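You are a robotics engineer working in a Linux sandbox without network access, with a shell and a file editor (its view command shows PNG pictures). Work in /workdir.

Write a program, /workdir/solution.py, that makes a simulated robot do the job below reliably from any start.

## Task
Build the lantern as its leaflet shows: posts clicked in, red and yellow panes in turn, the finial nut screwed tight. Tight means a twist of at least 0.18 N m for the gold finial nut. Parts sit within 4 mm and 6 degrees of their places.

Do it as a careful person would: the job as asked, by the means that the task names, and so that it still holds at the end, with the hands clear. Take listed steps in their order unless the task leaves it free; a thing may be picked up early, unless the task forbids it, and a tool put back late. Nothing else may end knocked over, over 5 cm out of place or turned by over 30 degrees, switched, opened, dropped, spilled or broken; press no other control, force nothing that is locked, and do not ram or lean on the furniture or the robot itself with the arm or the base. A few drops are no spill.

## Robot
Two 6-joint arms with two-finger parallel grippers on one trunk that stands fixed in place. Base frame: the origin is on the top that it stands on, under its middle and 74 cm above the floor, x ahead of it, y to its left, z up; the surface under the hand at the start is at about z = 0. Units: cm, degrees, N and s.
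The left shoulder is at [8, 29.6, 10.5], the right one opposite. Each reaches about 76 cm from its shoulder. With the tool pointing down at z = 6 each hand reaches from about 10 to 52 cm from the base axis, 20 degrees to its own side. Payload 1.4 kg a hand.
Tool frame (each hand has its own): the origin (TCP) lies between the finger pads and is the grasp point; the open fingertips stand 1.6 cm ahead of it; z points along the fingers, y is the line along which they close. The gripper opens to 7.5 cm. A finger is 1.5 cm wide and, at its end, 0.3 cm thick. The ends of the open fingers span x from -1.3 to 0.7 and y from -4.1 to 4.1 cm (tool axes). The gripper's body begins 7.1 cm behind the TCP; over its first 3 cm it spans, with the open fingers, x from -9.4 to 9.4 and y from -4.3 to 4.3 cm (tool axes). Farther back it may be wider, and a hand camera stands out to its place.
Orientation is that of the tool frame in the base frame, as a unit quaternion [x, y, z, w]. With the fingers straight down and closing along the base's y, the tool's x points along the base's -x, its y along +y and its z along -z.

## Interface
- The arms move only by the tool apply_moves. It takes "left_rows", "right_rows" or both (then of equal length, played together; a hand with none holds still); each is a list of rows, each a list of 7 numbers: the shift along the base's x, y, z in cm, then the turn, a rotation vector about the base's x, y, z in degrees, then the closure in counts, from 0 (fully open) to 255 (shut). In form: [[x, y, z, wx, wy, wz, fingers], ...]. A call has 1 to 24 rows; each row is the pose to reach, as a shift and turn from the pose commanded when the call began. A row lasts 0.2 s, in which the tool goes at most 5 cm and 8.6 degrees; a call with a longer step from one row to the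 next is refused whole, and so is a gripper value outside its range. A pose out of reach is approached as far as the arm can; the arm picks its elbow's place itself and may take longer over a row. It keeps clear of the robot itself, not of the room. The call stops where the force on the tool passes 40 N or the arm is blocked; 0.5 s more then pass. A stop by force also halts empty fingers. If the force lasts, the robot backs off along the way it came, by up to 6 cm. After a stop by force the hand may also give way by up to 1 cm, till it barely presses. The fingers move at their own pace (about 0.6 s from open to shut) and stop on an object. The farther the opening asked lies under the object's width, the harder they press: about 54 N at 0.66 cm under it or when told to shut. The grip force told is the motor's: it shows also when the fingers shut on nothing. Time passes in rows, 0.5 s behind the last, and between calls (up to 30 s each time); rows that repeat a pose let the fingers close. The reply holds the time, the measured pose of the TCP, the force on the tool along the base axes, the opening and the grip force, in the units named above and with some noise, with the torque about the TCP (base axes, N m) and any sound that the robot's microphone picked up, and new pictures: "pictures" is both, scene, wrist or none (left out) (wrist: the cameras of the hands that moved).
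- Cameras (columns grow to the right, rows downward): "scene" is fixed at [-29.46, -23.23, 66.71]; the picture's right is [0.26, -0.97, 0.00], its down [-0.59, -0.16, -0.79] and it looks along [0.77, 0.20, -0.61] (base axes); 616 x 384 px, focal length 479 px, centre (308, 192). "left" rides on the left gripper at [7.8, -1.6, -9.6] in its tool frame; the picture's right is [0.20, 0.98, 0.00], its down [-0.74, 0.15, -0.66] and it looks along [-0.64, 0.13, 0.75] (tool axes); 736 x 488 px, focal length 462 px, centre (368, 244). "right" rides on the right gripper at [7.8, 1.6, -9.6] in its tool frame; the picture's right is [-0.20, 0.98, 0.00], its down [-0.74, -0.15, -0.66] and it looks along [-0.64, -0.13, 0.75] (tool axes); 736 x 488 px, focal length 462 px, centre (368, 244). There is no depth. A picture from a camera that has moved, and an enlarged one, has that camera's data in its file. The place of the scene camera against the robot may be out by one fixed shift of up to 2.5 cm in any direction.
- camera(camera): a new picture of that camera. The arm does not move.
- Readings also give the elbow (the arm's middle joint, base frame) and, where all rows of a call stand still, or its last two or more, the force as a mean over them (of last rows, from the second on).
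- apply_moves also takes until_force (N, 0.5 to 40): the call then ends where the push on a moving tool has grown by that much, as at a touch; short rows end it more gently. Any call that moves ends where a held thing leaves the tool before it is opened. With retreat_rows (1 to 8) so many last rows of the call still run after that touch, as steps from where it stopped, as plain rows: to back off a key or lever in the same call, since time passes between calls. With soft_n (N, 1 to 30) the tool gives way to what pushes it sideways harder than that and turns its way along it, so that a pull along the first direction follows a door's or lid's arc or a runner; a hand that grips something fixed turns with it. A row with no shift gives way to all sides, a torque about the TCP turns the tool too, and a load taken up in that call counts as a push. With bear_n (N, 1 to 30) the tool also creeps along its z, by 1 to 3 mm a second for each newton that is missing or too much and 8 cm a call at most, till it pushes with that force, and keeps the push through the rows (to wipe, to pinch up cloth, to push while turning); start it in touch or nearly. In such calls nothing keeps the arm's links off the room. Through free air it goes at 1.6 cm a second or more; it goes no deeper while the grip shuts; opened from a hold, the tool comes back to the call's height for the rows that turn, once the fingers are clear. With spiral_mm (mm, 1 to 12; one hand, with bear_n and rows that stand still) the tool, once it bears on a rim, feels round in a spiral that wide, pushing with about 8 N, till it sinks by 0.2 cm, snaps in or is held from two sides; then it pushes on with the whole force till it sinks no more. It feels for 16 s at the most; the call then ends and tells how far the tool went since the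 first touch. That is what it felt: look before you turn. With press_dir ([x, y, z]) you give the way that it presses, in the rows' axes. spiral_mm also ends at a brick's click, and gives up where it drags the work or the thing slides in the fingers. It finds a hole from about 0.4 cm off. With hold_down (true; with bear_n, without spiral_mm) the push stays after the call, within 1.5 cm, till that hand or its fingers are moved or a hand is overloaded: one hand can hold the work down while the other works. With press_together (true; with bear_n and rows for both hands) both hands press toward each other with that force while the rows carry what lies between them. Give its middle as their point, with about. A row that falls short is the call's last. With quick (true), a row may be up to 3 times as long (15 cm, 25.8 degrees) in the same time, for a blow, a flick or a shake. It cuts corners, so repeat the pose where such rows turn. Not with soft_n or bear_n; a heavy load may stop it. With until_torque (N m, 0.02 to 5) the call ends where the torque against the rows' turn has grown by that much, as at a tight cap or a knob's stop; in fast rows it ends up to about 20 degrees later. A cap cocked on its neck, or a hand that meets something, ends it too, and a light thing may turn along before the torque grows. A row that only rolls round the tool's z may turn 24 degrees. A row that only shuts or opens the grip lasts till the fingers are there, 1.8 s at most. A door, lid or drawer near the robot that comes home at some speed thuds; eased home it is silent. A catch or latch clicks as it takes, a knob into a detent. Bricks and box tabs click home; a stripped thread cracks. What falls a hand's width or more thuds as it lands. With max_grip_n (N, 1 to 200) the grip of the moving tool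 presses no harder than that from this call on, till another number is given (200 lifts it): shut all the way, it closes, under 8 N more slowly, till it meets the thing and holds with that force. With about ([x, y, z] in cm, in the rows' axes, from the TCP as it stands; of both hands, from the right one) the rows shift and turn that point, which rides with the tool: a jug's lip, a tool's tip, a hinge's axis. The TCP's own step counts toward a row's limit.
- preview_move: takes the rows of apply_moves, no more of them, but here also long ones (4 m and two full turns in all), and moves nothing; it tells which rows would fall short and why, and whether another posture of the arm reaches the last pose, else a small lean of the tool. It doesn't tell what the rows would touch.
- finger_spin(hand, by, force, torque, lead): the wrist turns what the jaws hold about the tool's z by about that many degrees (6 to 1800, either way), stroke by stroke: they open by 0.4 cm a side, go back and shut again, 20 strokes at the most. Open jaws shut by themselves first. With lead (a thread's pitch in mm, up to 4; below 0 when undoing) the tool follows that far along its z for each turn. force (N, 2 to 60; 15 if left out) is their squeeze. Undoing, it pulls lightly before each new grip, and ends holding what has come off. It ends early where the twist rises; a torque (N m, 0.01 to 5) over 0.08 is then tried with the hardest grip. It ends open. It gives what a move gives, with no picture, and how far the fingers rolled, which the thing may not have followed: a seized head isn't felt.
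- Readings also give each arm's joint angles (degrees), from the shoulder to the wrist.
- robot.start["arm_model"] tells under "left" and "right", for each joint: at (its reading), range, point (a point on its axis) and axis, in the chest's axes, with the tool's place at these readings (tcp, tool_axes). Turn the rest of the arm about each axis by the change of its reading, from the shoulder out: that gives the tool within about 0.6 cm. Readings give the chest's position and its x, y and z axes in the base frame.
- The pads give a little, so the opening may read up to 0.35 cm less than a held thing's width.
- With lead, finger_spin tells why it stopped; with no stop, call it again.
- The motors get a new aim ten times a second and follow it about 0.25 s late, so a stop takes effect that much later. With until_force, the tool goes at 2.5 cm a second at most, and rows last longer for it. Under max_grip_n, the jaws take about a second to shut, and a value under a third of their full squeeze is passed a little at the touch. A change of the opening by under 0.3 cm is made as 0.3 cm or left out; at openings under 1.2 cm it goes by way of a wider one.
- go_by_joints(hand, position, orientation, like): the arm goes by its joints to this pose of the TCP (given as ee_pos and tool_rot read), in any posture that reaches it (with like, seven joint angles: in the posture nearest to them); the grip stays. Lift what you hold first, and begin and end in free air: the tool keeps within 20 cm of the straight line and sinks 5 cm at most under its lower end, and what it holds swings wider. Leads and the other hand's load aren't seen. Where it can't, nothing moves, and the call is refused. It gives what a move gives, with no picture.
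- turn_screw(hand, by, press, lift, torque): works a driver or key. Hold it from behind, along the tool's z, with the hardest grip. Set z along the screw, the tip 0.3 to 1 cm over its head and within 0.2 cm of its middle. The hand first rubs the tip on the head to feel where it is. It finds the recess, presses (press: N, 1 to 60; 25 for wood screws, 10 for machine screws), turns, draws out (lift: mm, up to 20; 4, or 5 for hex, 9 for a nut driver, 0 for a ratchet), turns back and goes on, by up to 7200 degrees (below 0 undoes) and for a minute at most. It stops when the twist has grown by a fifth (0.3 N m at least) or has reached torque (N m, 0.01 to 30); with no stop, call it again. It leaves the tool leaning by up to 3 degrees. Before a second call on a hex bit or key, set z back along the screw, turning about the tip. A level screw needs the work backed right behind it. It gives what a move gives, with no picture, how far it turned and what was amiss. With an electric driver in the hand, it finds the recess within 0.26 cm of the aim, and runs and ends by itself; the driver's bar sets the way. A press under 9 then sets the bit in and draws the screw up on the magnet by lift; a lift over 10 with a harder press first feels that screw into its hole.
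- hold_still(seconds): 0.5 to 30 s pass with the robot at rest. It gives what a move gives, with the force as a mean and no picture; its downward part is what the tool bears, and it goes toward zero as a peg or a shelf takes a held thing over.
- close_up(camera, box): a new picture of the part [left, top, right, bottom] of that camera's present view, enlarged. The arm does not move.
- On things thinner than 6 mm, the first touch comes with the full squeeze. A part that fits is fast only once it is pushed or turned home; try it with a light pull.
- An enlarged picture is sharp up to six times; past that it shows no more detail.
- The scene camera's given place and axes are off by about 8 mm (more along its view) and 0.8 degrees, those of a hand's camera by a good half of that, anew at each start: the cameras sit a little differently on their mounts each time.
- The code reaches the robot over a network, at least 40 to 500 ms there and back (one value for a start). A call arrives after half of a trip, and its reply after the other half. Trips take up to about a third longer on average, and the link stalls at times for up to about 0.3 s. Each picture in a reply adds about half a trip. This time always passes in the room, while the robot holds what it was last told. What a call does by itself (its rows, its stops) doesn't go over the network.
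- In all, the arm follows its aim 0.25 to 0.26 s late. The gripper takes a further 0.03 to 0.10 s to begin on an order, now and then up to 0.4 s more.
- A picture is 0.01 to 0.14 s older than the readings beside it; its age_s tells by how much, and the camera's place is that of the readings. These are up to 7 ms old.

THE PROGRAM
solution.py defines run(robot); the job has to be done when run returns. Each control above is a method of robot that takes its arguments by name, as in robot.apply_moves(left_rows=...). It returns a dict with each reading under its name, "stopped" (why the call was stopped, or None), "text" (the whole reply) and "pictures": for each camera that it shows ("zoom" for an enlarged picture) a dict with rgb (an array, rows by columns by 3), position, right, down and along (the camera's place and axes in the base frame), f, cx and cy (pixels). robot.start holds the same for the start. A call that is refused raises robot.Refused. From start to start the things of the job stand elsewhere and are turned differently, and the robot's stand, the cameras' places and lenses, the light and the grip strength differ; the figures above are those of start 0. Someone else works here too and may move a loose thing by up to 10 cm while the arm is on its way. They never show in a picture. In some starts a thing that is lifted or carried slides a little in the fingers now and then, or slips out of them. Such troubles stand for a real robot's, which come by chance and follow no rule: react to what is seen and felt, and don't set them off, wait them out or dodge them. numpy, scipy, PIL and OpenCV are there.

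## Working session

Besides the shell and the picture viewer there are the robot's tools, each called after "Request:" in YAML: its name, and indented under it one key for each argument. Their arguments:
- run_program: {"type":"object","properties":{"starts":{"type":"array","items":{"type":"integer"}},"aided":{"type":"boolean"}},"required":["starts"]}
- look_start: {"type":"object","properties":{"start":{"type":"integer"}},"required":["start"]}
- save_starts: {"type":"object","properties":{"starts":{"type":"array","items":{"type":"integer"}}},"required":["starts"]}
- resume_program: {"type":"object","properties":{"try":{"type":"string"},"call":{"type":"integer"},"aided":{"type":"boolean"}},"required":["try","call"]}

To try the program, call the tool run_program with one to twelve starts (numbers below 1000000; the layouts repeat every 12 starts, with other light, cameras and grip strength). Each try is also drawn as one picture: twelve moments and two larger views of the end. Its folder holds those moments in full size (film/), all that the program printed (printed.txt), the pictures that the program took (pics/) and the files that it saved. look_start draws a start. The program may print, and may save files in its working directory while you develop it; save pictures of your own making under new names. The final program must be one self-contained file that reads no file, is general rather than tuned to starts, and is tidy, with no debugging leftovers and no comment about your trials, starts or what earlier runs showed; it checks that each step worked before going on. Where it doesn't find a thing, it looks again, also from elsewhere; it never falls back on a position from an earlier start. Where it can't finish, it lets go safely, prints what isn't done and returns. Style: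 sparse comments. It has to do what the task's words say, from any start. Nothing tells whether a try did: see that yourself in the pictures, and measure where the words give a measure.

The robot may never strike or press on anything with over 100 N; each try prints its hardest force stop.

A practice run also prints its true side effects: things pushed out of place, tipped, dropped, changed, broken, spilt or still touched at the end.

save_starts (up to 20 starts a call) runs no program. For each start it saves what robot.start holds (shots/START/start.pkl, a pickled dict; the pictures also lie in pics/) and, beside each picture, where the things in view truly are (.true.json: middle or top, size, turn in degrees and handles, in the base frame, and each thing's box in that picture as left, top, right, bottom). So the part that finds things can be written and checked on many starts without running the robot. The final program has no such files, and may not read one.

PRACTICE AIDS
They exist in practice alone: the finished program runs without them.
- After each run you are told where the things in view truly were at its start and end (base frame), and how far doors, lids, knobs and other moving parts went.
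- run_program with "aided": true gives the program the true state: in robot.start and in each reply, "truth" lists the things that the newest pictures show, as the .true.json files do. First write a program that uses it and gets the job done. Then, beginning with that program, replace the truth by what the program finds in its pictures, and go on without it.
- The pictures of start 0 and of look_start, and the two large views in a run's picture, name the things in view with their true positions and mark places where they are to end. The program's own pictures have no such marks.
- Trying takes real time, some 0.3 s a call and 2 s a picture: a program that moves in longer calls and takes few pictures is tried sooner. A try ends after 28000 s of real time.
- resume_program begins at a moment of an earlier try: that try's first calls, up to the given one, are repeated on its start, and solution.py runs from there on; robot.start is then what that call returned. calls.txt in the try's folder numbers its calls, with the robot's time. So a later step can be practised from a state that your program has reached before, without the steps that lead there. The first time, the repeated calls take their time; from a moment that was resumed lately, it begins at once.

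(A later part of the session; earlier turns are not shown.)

```bash
cd /workdir; cat src/g_job.py | tail -n +301; cat src/h_run.py
```

```text
        """Presses straight down over the pose T till a click is heard, and eases off."""
        for _ in range(16):
            if arm.clicked or arm.force[2] > most or arm.hand.place[2] < T[2, 3] - 0.5:
                break
            arm.settle(pose((*T[:2, 3], arm.hand.place[2] - 0.3), T[:3, :3]), 0, 1)
            show(arm, f"press at {(arm.hand.T - T)[:3, 3].round(2)} {apart(arm.hand.T, T)[1]:.1f}")  #D
            if arm.reply["stopped"]:
                break
        arm.slide(arm.hand.T, 0.5)

    def thumb(self, arm, post):
        """Presses a post home with the shut fingertips."""
        back = arm.hand.T
        tip = apply(pose(R=back[:3, :3]), [(-0.4, 0, 1.4), (0.65, 0, 1.4)])
        goal = lambda z: pose(apply(post.world(), (0, 0, 9 + z)) - tip[np.argmin(tip[:, 2])], back[:3, :3])
        arm.jaws(0, max_grip_n=200)
        arm.slide(goal(1.2))
        arm.settle(goal(0.6), 0.08)
        arm.clicked = False
        self.press(arm, goal(0), THUMB_PUSH)
        arm.slide(goal(1.2), 0.5)
        arm.slide(back)

    def let_go(self, plan, T, loose=False):
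        """Notes that the part is now in its seat, at T."""
        part, plan.arm.held = plan.arm.held, None
        part.parent, part.T, plan.seat.part, plan.seat.loose = None, T, part, loose
        part.attach(plan.seat.holder)
        part.rest = part.T.copy()

    def confirm(self, plan):
        """Sees that the part sits in its seat."""
        seat, part = plan.seat, plan.seat.part
        fit = self.fix([plan.arm, self.room.other(plan.arm)], seat.holder, 0.8, loose=part)
        middle = (0, 0, BULK[part.kind][-1][3] / 2)
        cm, degrees = norm(apply(part.T, middle) - apply(part.rest, middle)), angle(part.axis, UP)
        if part.kind == "roof":
            degrees = 2 * apart(part.T, part.rest)[1]
        print("  confirm", part.kind, np.round(fit.support([part]), 2), round(cm, 2), round(degrees, 1), true_of(self, part))  #D
        if fit.support([part])[0] < 0.45 or cm > 0.6 or degrees > 8:
            if fit.support([part])[0] < 0.6:
                self.room.lose(part)
            seat.part, part.rest = None, part.T.copy()
            raise Trouble(f"the {part.kind} does not sit right")

    def set_down(self, part, plan):
        arm, seat, goal = plan.arm, plan.seat, self.aim(part, plan)
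        self.park(self.room.other(arm))
        arm.travel(goal(seat.shifts()[0]))
        arm.slide(goal(seat.shifts()[-1]))
        self.lower(arm, goal, -0.15, 0.3)
        self.let_go(plan, goal() @ part.T if seat.settled is None else seat.node.world() @ seat.settled)
        self.withdraw(plan)

    def put(self, part, plan):
        arm, seat, goal = plan.arm, plan.seat, self.aim(part, plan)
        if not seat.holder:
            return self.set_down(part, plan)
        points = apply(seat.node.world(), np.array(SIGHTS[part.kind]) + (0, 0, seat.mouth))
        poses = [backed(goal(), 5), *(move @ goal() for move in seat.moves()), goal((0, 0, seat.mouth))]
        self.park(self.room.other(arm))
        arm.travel(goal(seat.shifts()[0]), self.glance(arm, seat.holder))
        if not self.watch(arm, seat.holder, points, poses):
            arm.park()
            self.watch(arm, seat.holder, points, poses)
            arm.travel(goal(seat.shifts()[0]))
        self.sight(arm, seat.holder, 1.2)
        clicks = part.kind == "post" and seat.holder is self.base
        try:
            for d in seat.shifts()[:-1]:
                arm.settle(goal(d), 0.2, 2)
            if part.kind == "nut":
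                return self.thread(plan, goal)
            home = self.enter(plan, goal)
            if clicks:
                self.press(arm, home, IN_GRIP_PUSH)
        except Trouble:
            if arm.held:
                for d in seat.shifts()[::-1]:
                    arm.slide(goal(d), 0.8)
            raise
        self.let_go(plan, goal() @ part.T, clicks and not arm.clicked)
        self.withdraw(plan)
        self.confirm(plan)

    def touch(self, arm, goal, below=0.2):
        """Lowers the tool toward the goal till it bears on something; gives its pose there."""
        lag, force, height = arm.lag(), arm.force[2], lambda: (arm.hand.T - goal())[2, 3]
        for _ in range(14):
            arm.settle(goal((0, 0, height() - 0.15)), 0, 1)
            show(arm, f"touch {(arm.hand.T - goal())[:3, 3].round(2)}")  #D
            if arm.lag() - lag > 0.3 or arm.force[2] > max(force, 2) + 9 or height() < -below:
                break
        return goal((0, 0, height()))

    def stroke_ends(self, arm, T, centre):
        """How far the hand can turn from the pose T about the rod, clockwise and back."""
        q, room = arm.solve(orbit(T, centre, np.arange(-130, 131, 5)))
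        ok = (room > 5) & (np.abs(q[:, 4]) < 1.2) & (arm.clearance(q, 4.6, False, self.room.family(self.base)) > 0.5)
        on, back = (5 * np.argmin(np.r_[side, False]) for side in (ok[25::-1], ok[27:]))
        on = min(on, max(65, 130 - back))
        return -on, min(back, 130 - on)

    def thread(self, plan, goal):
        """Starts the nut on the rod, and tries with a light pull whether it has caught."""
        arm, nut = plan.arm, plan.arm.held
        for aside in ASIDE:
            aimed = self.hover(plan, goal, aside)
            arm.nudge((0, 0, 0.4))
            free, T = arm.lag(), self.touch(arm, aimed)
            centre = (T @ nut.T)[:3, 3]
            end, start = self.stroke_ends(arm, T, centre)
            end = max(end, -FIRST_TURN)
            arm.swing(shifted(T, -0.2 * UP), centre, end, until_torque=TWIST)
            show(arm, f"first turn {end} {start} free {free:.2f}")  #D
            arm.slide(shifted(orbit(T, centre, end), 0.5 * UP))
            show(arm, "pull")  #D
            if arm.lag() < free - 0.17:
                arm.slide(orbit(T, centre, end))
                self.let_go(plan, orbit(T, centre, end) @ nut.T, True)
                return self.screw(plan, T)
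            arm.swing(shifted(T, 0.5 * UP), centre, min(start, 30))
            arm.swing(shifted(T, 0.8 * UP), centre, 0)
        raise Trouble("the nut does not catch on the thread")

    def tighten(self, arm, T, centre, end, friction):
        """Turns the nut on in small steps; tells whether its twist, less the joints' friction, came up to TWIST."""
        for degrees in np.arange(arm.turned(T) - 2, end - 5, -2)[:12]:
            arm.play([arm.to_read(orbit(T, centre, degrees))] * 2)
            show(arm, f"tighten {degrees:.0f} {friction:.2f}")  #D
            if arm.torque[2] - friction > TWIST:
                print(f"The nut's twist is {arm.torque[2] - friction:.2f} N m.")
                return True
        return False

    def screw(self, plan, T):
        """Screws the nut tight in strokes from the tool pose T. It bears down a little, so that the base does not turn along."""
        arm, seat, nut = plan.arm, plan.seat, plan.seat.part
        centre, top, turned, friction, tight = nut.place, nut.T[2, 3], 0, [0.1], False
        other = self.room.other(arm)
        level = T = shifted(T, (centre[2] + plan.hold.height - apply(T, (0, 0, 1.2))[2]) * UP)
        arm.jaws(plan.hold.opening)
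        try:
            other.travel_to_one(other.parking()[None])
            end, start = self.stroke_ends(arm, T, centre)
            print("  strokes", end, start, centre)  #D
            while not tight:
                if turned > 9 * 360 or start - end < 40:
                    raise Trouble("the nut does not come tight")
                nut.T[2, 3] = nut.rest[2, 3] = max(top - turned / 360 * PITCH, NUT_SEAT)
                level = shifted(T, (max(nut.T[2, 3], min(top, NUT_SEAT + 0.35)) - top) * UP)
                arm.swing(level, centre, start)
                arm.settle(orbit(level, centre, start), 0.1, 1)
                arm.jaws(0, max_grip_n=plan.hold.grip)
                if not 2.1 < arm.width < 3.1:
                    raise Trouble("the nut is not between the fingers")
                bearing = shifted(level, -0.3 * UP)
                ran = arm.swing(bearing, centre, end, until_torque=0.22)
                show(arm, f"turn {start - arm.turned(T):.0f} {turned:.0f}")  #D
                if ran and arm.torque[2] < np.median(friction) + 0.15:
                    friction.append(arm.torque[2])
                else:
                    tight = self.tighten(arm, bearing, centre, end, np.median(friction))
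                    peek(self, "tightened")  #D
                turned += max(start - arm.turned(T), 20)
                arm.jaws(plan.hold.opening)
        finally:
            arm.jaws(plan.hold.opening)
            arm.swing(level, centre, 0)
            self.withdraw(plan)
        nut.T[2, 3] = nut.rest[2, 3] = NUT_SEAT
        seat.loose = False
        self.confirm(plan)

    def secure(self, seat):
        """Comes back to a post that has not clicked, or to a nut that is not tight."""
        part = seat.part
        self.plan = plan = Planner(self.room, part).in_place(seat)
        if plan.score == -np.inf:
            raise Trouble(f"no way to get at the {part.kind}")
        if part.kind == "nut":
            self.grasp(part, plan)
            return self.screw(plan, plan.arm.hand.T)
        self.approach(part, plan)
        for _ in range(2):
            self.thumb(plan.arm, part)
            seat.loose = not plan.arm.clicked
            self.confirm(plan)
            if not seat.loose:
                return
        print("A post was pressed hard, but no click was heard.")
        seat.loose = False

    def park(self, *arms):
        """Parks these arms; if one finds no way, the other arm makes room first."""
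        for arm in arms:
            try:
                arm.park()
            except Trouble:
                self.room.other(arm).make_room()
                arm.park()

    def open_seats(self):
        return [seat for seat in self.steps if not seat.part or seat.loose]

    def advance(self, seat):
        """One move toward filling this seat."""
        part = self.plan and self.plan.arm.held
        if part:
            self.plan = self.onward(self.plan.arm, [seat] if self.plan.hold.use == "final" and part.kind == seat.kind else [])
        elif seat.part:
            return self.secure(seat)
        else:
            move = self.choose(seat)
            if not move:
                return
            part, self.plan = move
            tell_plan(self, seat)  #D
            self.take(part, self.plan)
        self.put(part, self.plan)

    def build(self):
        """Goes through the leaflet. After a setback, and at the end, it looks everything over."""
        self.base = self.base or self.survey.begin()
        self.steps = self.steps or lantern_seats(self.base, self.room.arms)
        self.room.seats += [s for s in self.steps if s not in self.room.seats]
        moves, unsure = Counter(), False
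        while unsure or self.open_seats():
            seat = next(iter(self.open_seats()), None)
            moves[seat] += 1
            if moves[seat] > 24:
                raise Trouble("too many setbacks")
            try:
                if unsure:
                    self.look_over()
                    unsure = False
                else:
                    checkpoint(self)  #D
                    self.room.whim = np.clip(0.4 * (moves[seat] - 3), 0, 2)
                    self.advance(seat)
                    unsure = not self.open_seats()
            except (Trouble, ValueError, self.robot.Refused) as trouble:
                traceback.print_exc() if not isinstance(trouble, Trouble) else 0  #D
                print("Setback:", trouble)
                unsure = True

    def leave(self):
        """Sets down what a hand still holds, and takes the hands clear."""
        for _ in range(3):
            try:
                if self.plan and self.plan.arm.held:
                    self.plan = self.onward(self.plan.arm, [])
                    self.put(self.plan.arm.held, self.plan)
                return self.park(*self.room.arms)
            except (Trouble, ValueError, self.robot.Refused) as trouble:
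                print("Setback:", trouble)


def run(robot):
    job = Job(robot)
    try:
        job.build()
    except (Trouble, ValueError, robot.Refused) as trouble:
        print("Giving up:", trouble)
    job.leave()
    left = [seat.kind for seat in job.open_seats()] if job.steps else ["the whole lantern"]
    print("Not done: " + ", ".join(left) if left else "The lantern is built.")
```

```bash
cd /workdir; cat src/e_plan.py
```

```text
# ------------------------------------------------------ grasps and regrasps

class Hold:
    """One way to grip a part. Pinches: height on the part, offset across it, depth along the fingers, merit.

    use: "final" if it will do for the lantern, "stopover" if it won't, "fallen" if it is only for a part that lies about.
    low: how far below the pinch the fingertips may feel for the table.
    """

    def __init__(self, pinches, width, opening, grip, leans=(-65, 65), headings=(0,), liked=10, rolls=(0,), use="final", low=0):
        self.width, self.opening, self.grip, self.use, self.low = width, opening, grip, use, low
        found = [(pose((x, 0, z), pointing(a, lean)) @ pose((0, 0, -depth), rz(roll)), merit - abs(lean - liked) / 15 - abs(roll) / 5)
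                 for z, x, depth, merit in pinches for lean in range(leans[0], leans[1] + 1, 5) for a in headings for roll in rolls]
        self.poses, self.merit = (np.array(column) for column in zip(*found))
        self.height = pinches[0][0]


PANE_HOLDS = [Hold([(z, x, 0.4, merit - abs(x) / 2) for z, merit in ((8.1, 0), (8.7, -1.5)) for x in (-1.2, -0.6, 0, 0.6, 1.2)],
                   0.39, 2.4, 40),
              Hold([(7.9, 0, 0.3, 0)], 5.06, 6.8, 12, headings=(90,), use="stopover"),
              Hold([(z, 0, 1.6, z / 4 - 5) for z in (7.9, 6.2, 4.5, 2.9, 1.2)], 5.06, 6.8, 20, (-130, 130), (90,), use="fallen", low=0.2),
              Hold([(z, 0, 0.9, 0) for z in (7.9, 6.2, 4.5, 2.9, 1.2)], 5.06, 6.8, 20, (-150, 150), (90,), use="fallen"),
              Hold([(z, x, 0.7, -1) for z, x in ((1, 0), (1, -1.7), (1, 1.7), (4.5, -1.7), (4.5, 1.7), (8.1, -1.7), (8.1, 1.7))],
                   0.39, 2, 40, (-180, 175), use="fallen")]
HOLDS = {"post": [Hold([(7.9, 0, 0.1, 0)], 1.35, 3.4, 200),
                  Hold([(z, 0, 1.15, -3 - abs(z - 6)) for z in (6, 7.9, 4, 2)], 1.3, 2.7, 200, (-150, 150), use="fallen", low=0.2)],
         "red": PANE_HOLDS, "yellow": PANE_HOLDS,
         "ring": [Hold([(3.2, 0, 0.7, 0), (3.7, 0, 0.9, -1)], 4, 6.4, 20),
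                  Hold([(2.6, 0, 0.7, -3)], 4, 6.4, 20, (-140, 140), liked=0, use="fallen")],
         "roof": [Hold([(3.3, 0, 0.9, 0)], 3.7, 6, 200, headings=(0, 15, 30, 45))],
         "nut": [Hold([(0.9, 0, 1.2, 0), (1.1, 0, 1.1, -0.5)], 2.7, 4.6, 200, (10, 35), liked=20, low=0.6),
                 Hold([(0.9, 0, 1.2, 5)], 2.8, 5.2, 30, (-140, 140), liked=0, rolls=(-16, 0, 16), use="stopover")]}
TURNS = {"post": 36, "red": 2, "yellow": 2, "ring": 36, "roof": 6, "nut": 36}
FIRST_TURN, LIFTS = 60, pose([(0, 0, 1.5), (0, 0, 3)])
Plan = namedtuple("Plan", "score arm hold grasp pick place seat")


def alike(kind):
    """The turns about a part's axis that change nothing."""
    return pose(R=rz(np.arange(TURNS[kind]) * 360 / TURNS[kind]))


def backed(T, cm):
    return T @ pose((0, 0, -cm))


def weakest(*scores):
    """A chain's score: near that of its weakest link, but the others count a little."""
    return 2 - 3 * np.logaddexp.reduce(-np.array(scores) / 3)


class Seat:
    """A place for a part, on a holder or on the table.

    way: shifts from there on the way in. mouth: how much higher the part rests if it misses.
    poses: the part's allowed poses in the seat's frame. settled: the pose that it takes once let go.
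    turns: angles through which the hand has to turn the part there.
    """

    def __init__(self, kind, holder, T, way, mouth=0, poses=None, settled=None, turns=()):
        self.kind, self.holder, self.node = kind, holder, Node(None, T, holder)
        self.way, self.mouth, self.settled, self.turns = np.array(way, float), mouth, settled, turns
        self.part, self.loose = None, False
        self.poses = alike(kind) if poses is None else poses

    def takes(self, part):
        """Whether the seat is empty and made for such a part; a rack's slots take panes of either colour."""
        return not self.part and (part.kind == self.kind or part.kind == "yellow" and self.holder.kind == "pane rack")

    def twin(self):
        """The same place, as a stopover."""
        return Seat(self.kind, self.holder, self.node.T, self.way, self.mouth)

    def shifts(self):
        return self.way @ self.holder.world()[:3, :3].T if self.holder else self.way

    def moves(self):
        return [*pose(self.shifts()), *(orbit(np.eye(4), self.node.place, a) for a in self.turns)]


def lantern_seats(base, arms):
    """The places of the parts, in the order of the leaflet. Slots near a shoulder come first, as they may need a stopover."""
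    seats = [Seat("ring", base, pose((0, 0, DECK)), [(0, 0, 13.5), (0, 0, 12.2)], ROD_TOP - DECK)]
    seats += [Seat("post", base, pose(R=rz(a)) @ pose((CIRCLE, 0, 1.4)), [(0, 0, 3.2), (0, 0, 1.6)], 1.2)
              for a in range(0, 360, 60)]
    for kind, first in (("red", 30), ("yellow", 90)):
        slots = [Seat(kind, base, pose(R=rz(a)) @ pose((APOTHEM, 0, 1.1), rz(90)),
                      [rz(a) @ (2.6, 0, 2.5), (0, 0, 2.3), (0, 0, 1.9)], 1.5) for a in range(first, 360, 120)]
        seats += sorted(slots, key=lambda slot: min(norm(slot.node.place - arm.root) for arm in arms))
    return seats + [Seat("roof", base, pose((0, 0, ROOF_SEAT)), [(0, 0, 6.2), (0, 0, 4.6)], 3.65),
                    Seat("nut", base, pose((0, 0, ROD_TOP - 0.3)), [(0, 0, 2.2), (0, 0, 0.9)], 0.3,
                         turns=(30, -30, -FIRST_TURN))]


def rack_seats(rack):
    if rack.kind == "post rack":
        return [Seat("post", rack, pose((x, y, 0.8)), [(0, 0, 3.2), (0, 0, 1.6)], 1.2) for x in (-3.5, 3.5) for y in (-7, 0, 7)]
    return [Seat("red", rack, pose((x, y, 0.5)), [(0, 0, 3.5), (0, 0, 1.9)], 1.5) for x in (-4.3, 4.3) for y in (-7.5, 0, 7.5)]


class Planner:
    """Chooses arm and grasp, and where no single grasp will do, a place to set the part down in between."""

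    def __init__(self, room, part):
        self.room, self.part = room, part
        self.holds = [hold for hold in HOLDS[part.kind] if hold.use != "fallen" or part.parent is None]

    def ease(self, arm, hold, T, moves):
        """For tool poses T that hold the part, how easy it is to come, hold and leave; -inf where it can't."""
        over = shifted(T, 0.5 * UP) if hold.low and hold.use == "fallen" else T
        stages = [(over, hold.opening, 0), (backed(T, 2.5), hold.opening, 0.3), (backed(T, 5), hold.opening, 0.5)]
        stages += [(over, hold.width, 0.25)] + [(move @ T, hold.width, 0) for move in moves]
        solved, other = [arm.solve(S) for S, _, _ in stages], self.room.other(arm)
        parked = [other.solve(other.parking())[0]]
        room, bent = np.min([r for _, r in solved], 0), np.abs(solved[0][0])
        tips = apply(T, block(1.3, hold.opening + 0.6, 1.5, 1.55, (0.1, 0)))[..., 2].min(-1)
        from_above = (T[..., 2, 2] < -0.2) & (tips > (-1 if hold.low else 0.1))
        ok = np.nonzero((room > 1) & (bent[..., 0] < 1.65) & (bent[..., 4] < 1.25) & from_above)
        gap, least = np.full(len(ok[0]), 1.2), -0.6 - min(self.room.whim, 0.6)
        for k, ((q, _), (_, width, more)) in enumerate(zip(solved, stages)):
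            live = gap > least
            if live.any():
                gap[live] = np.minimum(gap[live], arm.clearance(q[ok][live], width, False, [self.part], parked[:k == 2]) - more)
        score, last_resort = np.full(room.shape, -np.inf), (gap < 0.05) | (room[ok] < 3)
        score[ok] = np.where(gap > least, 3 * gap + np.minimum(room[ok], 12) / 4 - bent[ok][:, 4] - 10 * last_resort, -np.inf)
        return score

    def options(self, poses, moves=LIFTS, among=None, final=False):
        """For each arm and hold: the ease of each grasp with the part in the best of these poses, and the tool's pose."""
        found = {}
        for arm in self.room.arms:
            for hold in self.holds:
                T = poses[None] @ hold.poses[:, None]
                score = np.full(T.shape[:2], -np.inf)
                wanted = np.isfinite(among[arm, hold][0]) if among else np.ones(len(T), bool)
                if wanted.any() and (hold.use == "final" or not final):
                    score[wanted] = self.ease(arm, hold, T[wanted], moves)
                found[arm, hold] = score.max(1), T[np.arange(len(T)), score.argmax(1)]
        return found

    def as_held(self, arm, hold, seat):
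        """The best way into a seat with the grasp that the hand has now."""
        T = seat.node.world() @ seat.poses @ inv(self.part.T)
        score = self.ease(arm, hold, T, seat.moves())
        return Plan(score.max(), arm, hold, None, None, T[score.argmax()], seat)

    def link(self, picks, places, seat):
        plans = []
        for (arm, hold), (a, pick) in picks.items():
            b, place = places[arm, hold]
            score = hold.merit + a + b + arm.random.normal(0, self.room.whim, len(a))
            k = np.argmax(score)
            plans.append(Plan(score[k], arm, hold, hold.poses[k], pick[k], place[k], seat))
        return max(plans, key=lambda plan: plan.score)

    def into(self, seat, picks=None, final=False):
        return self.options(seat.node.world() @ seat.poses, seat.moves(), picks, final)

    def out_of(self, T):
        return self.options(T @ alike(self.part.kind))

    def in_place(self, seat):
        """The best grasp of the part as it sits in its seat."""
        picks = self.options(self.part.world() @ alike(self.part.kind), seat.moves()[1:], final=True)
        return self.link(picks, picks, seat)

    def direct(self, seat):
        self.picks = self.out_of(self.part.world())
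        return self.link(self.picks, self.into(seat, self.picks, True), seat)

    def detour(self, seat, spares):
        """The first move of the best chain of two or three."""
        end, stops = self.into(seat, final=True), []
        for spare in spares:
            leave = self.out_of(spare.node.world() @ (spare.poses[0] if spare.settled is None else spare.settled))
            stops.append((self.link(self.picks, self.into(spare, self.picks), spare), leave, self.link(leave, end, seat).score))
        chains = [(weakest(first.score, last), first) for first, _, last in stops]
        if max((score for score, _ in chains), default=-np.inf) < 2:
            for second, _, last in stops:
                if np.isfinite(last):
                    come = self.into(second.seat)
                    chains += [(weakest(first.score, self.link(leave, come, None).score, last) - 1, first) for first, leave, _ in stops]
        score, first = max(chains, key=lambda chain: chain[0], default=(-np.inf, None))
        return first and first._replace(score=score)

    def openness(self, P):
        """Rates places on the table by the room round them and by how easy they are to reach."""
        room = self.room
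        gap = np.min([gap_to(t, P) - 2 * (extent([t])[:, 2].max() > 5) for t in room.things + room.fixed if t is not self.part], 0)
        gap = np.minimum(gap, -(P[..., :2] @ room.low_fence[:, :2].T + room.low_fence[:, 2]).max(-1) - 2)
        reach = np.min([np.abs(norm(P[..., :2] - arm.root[:2], axis=-1) - 31) for arm in room.arms], 0)
        return gap, np.minimum(gap, 12) - np.maximum(reach - 7, 0) / 2

    def free_spots(self, n):
        P = spots(np.arange(12, 54, 2), np.arange(-36, 37, 2), 0.5)
        gap, score = self.openness(P)
        score, found = np.where(gap > 3, score, -np.inf), []
        while len(found) < n and np.isfinite(score.max()):
            found.append(P[np.argmax(score)] * (1, 1, 0))
            score[norm(P - found[-1], axis=1) < 7] = -np.inf
        return found

    def pushes(self, n=3000):
        """Level pushes of the part toward open table: where the fingertips start, their shift, and what it is worth."""
        room, part, random = self.room, self.part, self.room.left.random
        B, r = apply(part.world(), CARGO[part.kind][:, :3]), CARGO[part.kind][:, 3]
        way, length = rz(random.uniform(0, 360, n))[:, :, 0], random.uniform(3, 14, (n, 1))
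        met = B[random.integers(len(B), size=n)]
        behind = met[:, None] - way[:, None] * np.arange(0.5, 11, 0.25)[:, None]
        tip = behind[np.arange(n), np.argmax(gap_to(part, behind) > 1.2, 1)]
        tip[:, 2] = np.maximum(met[:, 2] - 0.3, 0.25)
        moved = B + (way * length)[:, None, None] * np.linspace(0, 1, 7)[:, None, None]
        gap = np.min([gap_to(t, moved) - r for t in room.things + room.fixed if t is not part], 0).min(2)
        jammed = np.maximum(min(gap[0, 0], 0) - gap.min(1), 0)
        to_go = cdist(moved[:, -1].mean(1), self.free_spots(6) or [B[0]]).min(1)
        worth = (np.minimum(self.openness(moved[:, -1] * (1, 1, 0))[1].min(1), 4) / 2 - to_go / 2 - 6 * jammed
                 - norm(np.cross(met - B.mean(0), way), axis=1) + random.normal(0, room.whim, n))
        return tip, way * (length + 0.8), worth

    def shove(self):
        """The best push that an arm can do with its fingers shut: arm, first pose and shift; or None."""
        tips, shifts, worths = self.pushes()
        strokes, k = [], np.repeat(np.argsort(-worths)[:1200], 25)
        for arm in self.room.arms:
            other, draw = self.room.other(arm), lambda a, b: arm.random.uniform(a, b, len(k))
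            R = pointing(heading(tips[k] - arm.root) + draw(-120, 120), draw(-40, 65)) @ turn(0, draw(-0.6, 0.6))
            T, shift, worth = pose(tips[k] - 1.6 * R[:, :, 2], R), shifts[k], worths[k] - R[:, 2, 2]
            stages = [(shifted(T, s * shift + z * UP), [self.part]) for s, z in ((1, 0.4), (0.6, 0.4), (0.3, 0.4), (1, 3))]
            for S, skip in [(backed(shifted(T, 0.4 * UP), cm), []) for cm in (0, 2.5, 5)] + stages:
                q, space = arm.solve(S)
                worth[(space < 3) | (np.abs(q[:, 0]) > 1.65) | (np.abs(q[:, 4]) > 1.2)] = -np.inf
                live = np.flatnonzero(np.isfinite(worth))
                if len(live):
                    gap = arm.clearance(q[live], 0, False, skip, [other.solve(other.parking())[0]])
                    worth[live] += np.where(gap > -0.2, np.minimum(gap, 1) - 1, -np.inf) / 2
            strokes.append((worth.max(), arm, T[worth.argmax()], shift[worth.argmax()]))
        best = max(strokes, key=lambda stroke: stroke[0])
        return best[1:] if np.isfinite(best[0]) else None

    def table_seats(self, many, tilts=(90,)):
        """Places on the table; a post or pane is put down with one of these tilts, and comes to lie flat."""
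        kind, seats, way = self.part.kind, [], [(0, 0, 3), (0, 0, 1)]
        for spot in self.free_spots(12 if many else 4):
            arm = min(self.room.arms, key=lambda arm: norm(spot - arm.root))
            turned = [pose(spot, rz(heading(arm.root - spot) + a)) for a in (range(0, 360, 40) if many else (0, 70, -70))]
            if kind == "roof" or kind == "ring" and self.part.axis[2] > 0.7:
                seats.append(Seat(kind, None, pose(spot), way))
            elif kind in ("ring", "nut"):
                tipped = [pose((0, 0, 0.43 * BULK[kind][0][0]), rz(a) @ ry(t)) for t in (-26, 26) for a in range(0, 360, 15)]
                seats.append(Seat(kind, None, pose(spot), way, poses=np.array(tipped), settled=np.eye(4)))
                rims = [np.eye(4)] + [pose((0, 0, 1.05), ry(30))] * (kind == "ring")
                poses = np.concatenate([T @ LYING[kind] @ TWOFOLD for T in rims])
                seats += [Seat(kind, None, T, way, poses=poses, settled=LYING[kind]) for T in turned]
            else:
                poses = np.concatenate([pose(LYING[kind][:3, 3] + z * UP, ry(t - 90) @ LYING[kind][:3, :3]) @ TWOFOLD
                                        for t in tilts for z in (0, 0.8)[:1 + (kind != "post")]])
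                seats += [Seat(kind, None, T @ TWOFOLD[1], way, poses=poses, settled=LYING[kind]) for T in turned]
        return seats
```

```bash
cd /workdir; cat src/f_survey.py
```

```text
PRINT = {"red": ("red", 7.05), "yellow": ("gold", 7.75)}
WORKTOP = np.array([p for p in spots(np.arange(2, 64, 4), np.arange(-46, 43, 4), 2) if p[0] > 16 or abs(p[1]) < 20])


class Survey:
    """Finds the things on the table with the hands' cameras, from high above them."""

    def __init__(self, room):
        self.room, self.shots, self.shown = room, [], {}
        self.calibrated = self.begun = False

    def lookouts(self, arm):
        """Poses and postures with the hand clear above everything."""
        q = rad(arm.random.uniform((-100, -45, 55, 45, -50, -110), (100, 30, 140, 83, 50, 110), (14000, 6)))
        T = arm.true(q)[0]
        q = q[(T[:, 2, 3] > 16.5) & (T[:, 2, 3] < 32) & (T[:, 2, 2] < -0.6) & (T[:, 0, 3] > 0)]
        q = q[(arm.lowest(q) > 15.5) & (arm.clearance(q) > 1.6)]
        return arm.true(q)[0], q

    def shoot(self, arm, T, score):
        arm.travel_to_one(T[np.argsort(-score)])
        self.shots.append(Shot(arm.robot.camera(camera=arm.name)["pictures"][arm.name], arm))
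        return self.shots[-1]

    def sweep(self):
        """New shots that cover the worktop, each time from other places, and most of all where something was lost."""
        self.shots, need = [], np.where(WORKTOP[:, 1] < 27, 1., 0)
        if self.begun and self.room.lost:
            need += cdist(WORKTOP, [t.place for t in self.room.lost]).min(1) < 30
        for arm in self.room.arms:
            def covered(T):
                sight = (T @ arm.camera.T)[..., None, :3, 3] - WORKTOP
                return arm.sees(T, WORKTOP) * ramp(norm(sight, axis=-1), 75, 35) * ramp(unit(sight)[..., 2], 0.25, 0.7)

            T, _ = self.lookouts(arm)
            side = ramp((WORKTOP[:, 1] + 8) * np.sign(arm.root[1]), -30, 5) + 0.2
            for _ in range(4 if len(T) else 0):
                self.shoot(arm, T, covered(T) @ (need * side))
                need *= 1 - 0.8 * covered(arm.hand.T)
            arm.park()
        print("  sweep", len(T), np.percentile(need, (50, 80, 95)).round(2))  #D

    def close_in(self, place):
        """More shots of one place, from new sides."""
        for arm in self.room.arms:
            T, q = arm.viewpoints(place, (22, 40), n=6000)
            T = T[arm.lowest(q) > 15.5]
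            for _ in range(2 if len(T) else 0):
                been = unit([s.camera.place - place for s in self.shots if s.shows(*s.project([place]))[0]] or [UP])
                self.shoot(arm, T, -(unit((T @ arm.camera.T)[:, :3, 3] - place) @ been.T).max(1))
            arm.park()

    def stock(self, rack):
        """The parts that stand in a rack; of the panes, the three least red ones are yellow."""
        seats, redness = rack_seats(rack), []
        for seat in seats:
            face = apply(seat.node.world(), spots(np.linspace(-2, 2, 5), [0], (6, 7, 8, 8.7)))
            red, gold = (sum(shot.colours(name, face)[0].sum() for shot in self.shots) for name in ("red", "gold"))
            redness.append((red + 1) / (red + gold + 2))
        return [Node("yellow" if seat.kind == "red" and share < np.median(redness) else seat.kind, seat.node.T, rack)
                for seat, share in zip(seats, redness)]

    def match(self, thing, parts, on_table=True):
        """Fits a thing and the parts on it to the nearest shots; tells how well these show it, from 0 to 1."""
        middle, slack = apply(thing.T, [(0, 0, 1.5)]), 1 if self.calibrated else 7
        shots = [s for s in self.shots if s.shows(*s.project(middle))[0]]
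        shots = sorted(shots, key=lambda s: norm(s.camera.place - middle))[:5]
        self.shown = {}
        if not shots:
            return np.nan
        targets = [thing, *parts]
        free = {s.camera: (s.camera.T.copy(), spread(0.15 * slack, 0.35 * slack)) for s in shots}
        free.update({part: (part.T, spread(0.1, 1)) for part in parts})
        free[thing] = resting(thing, 1.5, 15) if on_table else (thing.T, spread(1, 15))
        fit = Fit([(s, targets) for s in shots], free, targets + [t for t in self.room.things if t not in targets])
        if not self.calibrated or BULK[thing.kind][0][0] > 5:
            fit.rough(2 if self.calibrated else 4)
        share, length = fit.refine((1.2, 0.8, 0.5, 0.25)).support()
        for node in free.keys() - {thing}:
            node.T = free[node][0]
        self.shown = {t: fit.support([t])[0] for t in targets if fit.support([t])[1] > 25}
        return share * length / (length + 8)

    def reversed(self, thing):
        """Whether a fallen pane has its print where its plain foot should be."""
        if thing.kind not in PRINT:
            return False
        colour, z = PRINT[thing.kind]
        patch = spots(np.linspace(-0.4, 0.4, 5), [0], np.linspace(-0.3, 0.3, 5))
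        foot, top = (np.sum([shot.colours(colour, apply(thing.T, patch + h * UP)) for shot in self.shots], (0, 2)) for h in (9.1 - z, z))
        print("  print", foot, top)  #D
        return foot[0] * top[1] < top[0] * foot[1]

    def search_seats(self, part):
        """Looks for a lost part in the empty seats."""
        room = self.room
        for seat in room.seats:
            if seat.takes(part) and seat.holder in room.things:
                twin, before = Node(part.kind, seat.node.T, seat.holder), seat.holder.T
                self.match(seat.holder, [t for t in room.things if t.parent is seat.holder] + [twin])
                seat.holder.T = before
                print("  seat", part.kind, seat.node.place, self.shown.get(twin))  #D
                if self.shown.get(twin, 0) > 0.65:
                    room.lost.remove(part)
                    room.things.append(twin)
                    seat.part, seat.loose = twin, seat.holder.kind == "base" and part.kind in ("post", "nut")
                    return True
        return False

    def guesses(self, kind, pattern, place, again):
        """Poses of a stencil that match, and whether they are on the table.

        A part may have fallen onto something: near the place where it was lost, or else onto one big thing after the other.
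        """
        room = self.room
        allowed = np.min([norm(GROUND[..., :2] - arm.root[:2], axis=2) for arm in room.arms], 0) < 62
        for other in room.things + room.fixed:
            if other.parent is None:
                allowed &= gap_to(other, GROUND + (0, 0, 0.5)) > 0
        yield from ((T, True) for T in scan(self.shots, pattern, allowed))
        if self.begun and kind in LYING:
            big = sorted((t.place for t in room.of("base", "roof", "post rack", "pane rack")), key=lambda p: norm(p - place))
            place = [place, *big][again % (len(big) + 1)]
            self.close_in(place * (1, 1, 0) + 3 * UP)
            keep_heap(self, kind, place)  #D
            yield from ((T, False) for T in scan_heap(self.shots, pattern, place, room.things, room.left.random))

    def doubles(self, thing):
        """Whether a part would lie where another one of its shape is known to be."""
        others = [t for t in self.room.things if BULK[t.kind] == BULK[thing.kind]]
        return any(np.mean(gap_to(t, apply(thing.T, CARGO[thing.kind][:, :3])) < 0.4) > 0.3 for t in others)

    def search(self, thing, again):
        """Looks for a lost thing in the present shots; the more often it has looked, the less will do."""
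        room, old = self.room, thing.T
        parts = [t for t in room.lost if t.parent is thing]
        fresh = "rack" in thing.kind and not self.begun
        pattern = PATTERNS["roofed" if any(t.kind == "roof" for t in parts) else thing.kind]
        best = (0.55 + self.begun * max(0.15 - 0.05 * again, 0), None, None)
        for T, on_table in self.guesses(thing.kind, pattern, old[:3, 3], again):
            tried = []  #D
            for P in pattern.poses if self.begun or thing.kind == "nut" else pattern.poses[:1]:
                thing.T = T @ P
                load = self.stock(thing) if fresh else parts
                support = self.match(thing, load, on_table) - apart(thing.T, old)[1] / 6000 - 0.1 * self.reversed(thing)
                tried.append(support)  #D
                if support - 0.05 * (not on_table) > best[0] and not self.doubles(thing):
                    best = (support, thing.T, load)
            print("  scan" if on_table else "  heap", thing.kind, T[:3, 3], np.sort(tried)[::-1][:3].round(2))  #D
            if best[0] > 0.75:
                break
        _, T, load = best
        thing.T = old if T is None else T
        if T is None:
            return False
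        room.lost = [t for t in room.lost if t is not thing and t not in load]
        room.things += [thing, *load]
        if fresh:
            for seat, part in zip(rack_seats(thing), load):
                seat.part = part
                room.seats.append(seat)
        if self.calibrated:
            room.widen([thing])
        return True

    def find(self):
        """Searches for all that is lost, and looks again from elsewhere while something still is."""
        room = self.room
        for again in range(5):
            if again and room.lost:
                self.sweep()
            for thing in sorted((t for t in room.lost if t.parent is None), key=lambda t: -BULK[t.kind][0][1]):
                if not self.search_seats(thing):
                    self.search(thing, again)
                found_of(self, thing)  #D
        if self.calibrated:
            self.shots = []
        if any(t.kind == "base" for t in room.lost):
            raise Trouble("the base is nowhere to be seen")

    def review(self):
        """Checks that everything is where it was, and finds what is not."""
        room = self.room
        fast = [s.part for s in room.seats if s.holder.kind == "base" and s.kind in ("ring", "post") and not s.loose]
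        self.sweep()
        for thing in [t for t in room.things if t.parent is None]:
            family, old = room.family(thing), thing.T
            support = self.match(thing, [t for t in family if t is not thing])
            print("  review", thing.kind, round(support, 2), np.round(apart(old, thing.T), 1), np.round(list(self.shown.values()), 1))  #D
            if support < 0.65 and self.shown.get(thing, 0) < 0.8:
                thing.T = old
                room.things = [t for t in room.things if t not in family]
                room.lost += family
            else:
                for part in [part for part, share in self.shown.items() if share < 0.35 and part not in (thing, *fast)]:
                    room.lose(part)
        self.find()

    def fit_mounts(self):
        """Finds how each camera sits on its hand, from the outline of the open fingers."""
        for arm in self.room.arms:
            view = View(arm.robot.start["pictures"][arm.name], arm.camera)
            fit = Fit([(view, arm.fingers)], {arm.camera: (arm.mount, spread(0.45, 0.45))}, [arm.hand, *arm.fingers])
            fit.rough(1.4).refine((0.6, 0.4, 0.2, 0.1))
            print("mount", arm.name, np.round(fit.support(), 2))  #D

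    def sightings(self, arm, base):
        """Postures of the arm, each with the hand's pose against the base as its camera saw it."""
        been, seen = [arm.q], []
        T, q = arm.viewpoints(base.place + (0, 0, 3), (22, 36), n=6000)
        T, q = (x[arm.lowest(q) > 15.5] for x in (T, q))
        while len(seen) < 4 and len(been) - len(seen) < 3:
            shot = self.shoot(arm, T, norm(q[:, None] - np.array(been), axis=2).min(1))
            been.append(arm.q)
            fit = Fit([(shot, [base])], {shot.camera: (shot.camera.T.copy(), spread(1, 3))}, [base])
            share, length = fit.rough(4).refine((1.2, 0.8, 0.5, 0.25, 0.15)).support()
            print("  sighting", arm.name, round(share, 2), round(length))  #D
            if share > 0.7 and length > 150:
                seen.append((arm, arm.q, inv(base.T) @ shot.camera.T @ inv(arm.camera.T)))
        arm.park()
        return seen

    def calibrate(self, base):
        """Finds the joints' zero errors from sightings of the base; tells whether these agreed."""
        arms = self.room.arms
        seen = [s for arm in arms for s in self.sightings(arm, base)]
        if len(seen) < 8:
            return False

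        def misses(x):
            T, out = pose((x[0], x[1], 0), rz(x[2])), [x[3:] / np.tile(np.repeat([rad(1.5), 0.1, rad(0.4)], (6, 3, 3)), 2)]
            for arm, q, relative in seen:
                y = x[3:].reshape(2, 12)[arms.index(arm)]
                model = forward(arm.root, q + y[:6])[0] @ pose(y[6:9], expm(y[9:]))
                out.append(twist_of(inv(model) @ T @ relative) / np.repeat([0.1, rad(0.2)], 3))
            return np.concatenate(out)

        found = least_squares(misses, np.r_[base.place[:2], heading(base.T[:3, 0]), np.zeros(24)], x_scale="jac")
        print("calib", np.round(np.sqrt(np.mean(found.fun[24:] ** 2)), 2), (found.x[:2] - base.place[:2]).round(2))  #D
        if np.sqrt(np.mean(found.fun[24:] ** 2)) > 2:
            return False
        base.T = pose((*found.x[:2], 0), rz(found.x[2]))
        for arm, y in zip(arms, found.x[3:].reshape(2, 12)):
            arm.zero, arm.tool = y[:6], pose(y[6:9], expm(y[9:]))
            arm.put(arm.q)
        for shot in self.shots:
            shot.camera.T = shot.arm.true(shot.q)[0] @ shot.arm.camera.T
        return True

    def begin(self):
        """Gets to know the arms and the kit, and gives the base."""
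        room, base = self.room, Node("base", np.eye(4))
        self.fit_mounts()
        for arm in room.arms:
            arm.rise()
        for _ in range(4):
            room.things, room.lost = [], [base]
            self.sweep()
            self.find()
            if self.calibrate(base):
                break
        else:
            raise Trouble("the sightings of the base do not agree")
        self.calibrated = True
        room.lost = [Node(kind, np.eye(4)) for kind in ("pane rack", "post rack", "roof", "ring", "nut")]
        keep_survey(self)  #D
        self.find()
        if room.lost:
            raise Trouble(f"the {room.lost[0].kind} is nowhere to be seen")
        room.widen([base])
        room.floor, self.begun = 0, True
        return base
```

```bash
cd /workdir; cat w/x6.py | head -120; ls -d runs/039*; cat w/log.sh
```

```text
class Done(BaseException): pass
_run=run
import builtins
def print(*a,**k):
    if 'offline' not in vars(TAP[0]):
        with open('log.txt','a') as f: builtins.print(*a,file=f)
    if str(a[0]).startswith(('Setback','Giving','Not done','The lantern','cpu','  PRESS','A post')): builtins.print(*[str(x)[:160] for x in a[:4]],'[%d]'%TAP[0].n)
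_pe=traceback.print_exc
traceback.print_exc=lambda **k:print('Setback-TB',traceback.format_exc()[-1500:])
def run(robot):
    robot=Tap(robot)
    try:
        if 'STATE' in globals():
            job=loads(zlib.decompress(base64.b64decode(STATE)),robot);robot.n=STATE_N
            fresh=globals().get('upgrade');fresh and fresh(job)
            job.build()
        else: _run(robot)
    except Done: pass
    except Exception: traceback.print_exc()
    print('cpu',round(time.process_time()),'MB',__import__('resource').getrusage(0).ru_maxrss//1024,'calls',robot.n,'pics',robot.pics,'t',robot.last['time'])
def peek(job,tag): pass
def nut_hook(*a): pass
runs/039_start0
runs/039_start21
runs/039_start25
runs/039_start26
runs/039_start31
runs/039_start4
runs/039_start7
runs/039_start9
#!/bin/bash
# short view of a run's log
f=$1/log.txt; [ -f $f ] || f=$1/printed.txt
grep -v "scan\|sighting\|sweep\|^  CUT.*was asked" $f | sed "s/ None//g; s/\[\"stopped in row.*//; s/\['stopped in row.*/STOP/; s/ \[\]$//" | cut -c1-${2:-170}
```

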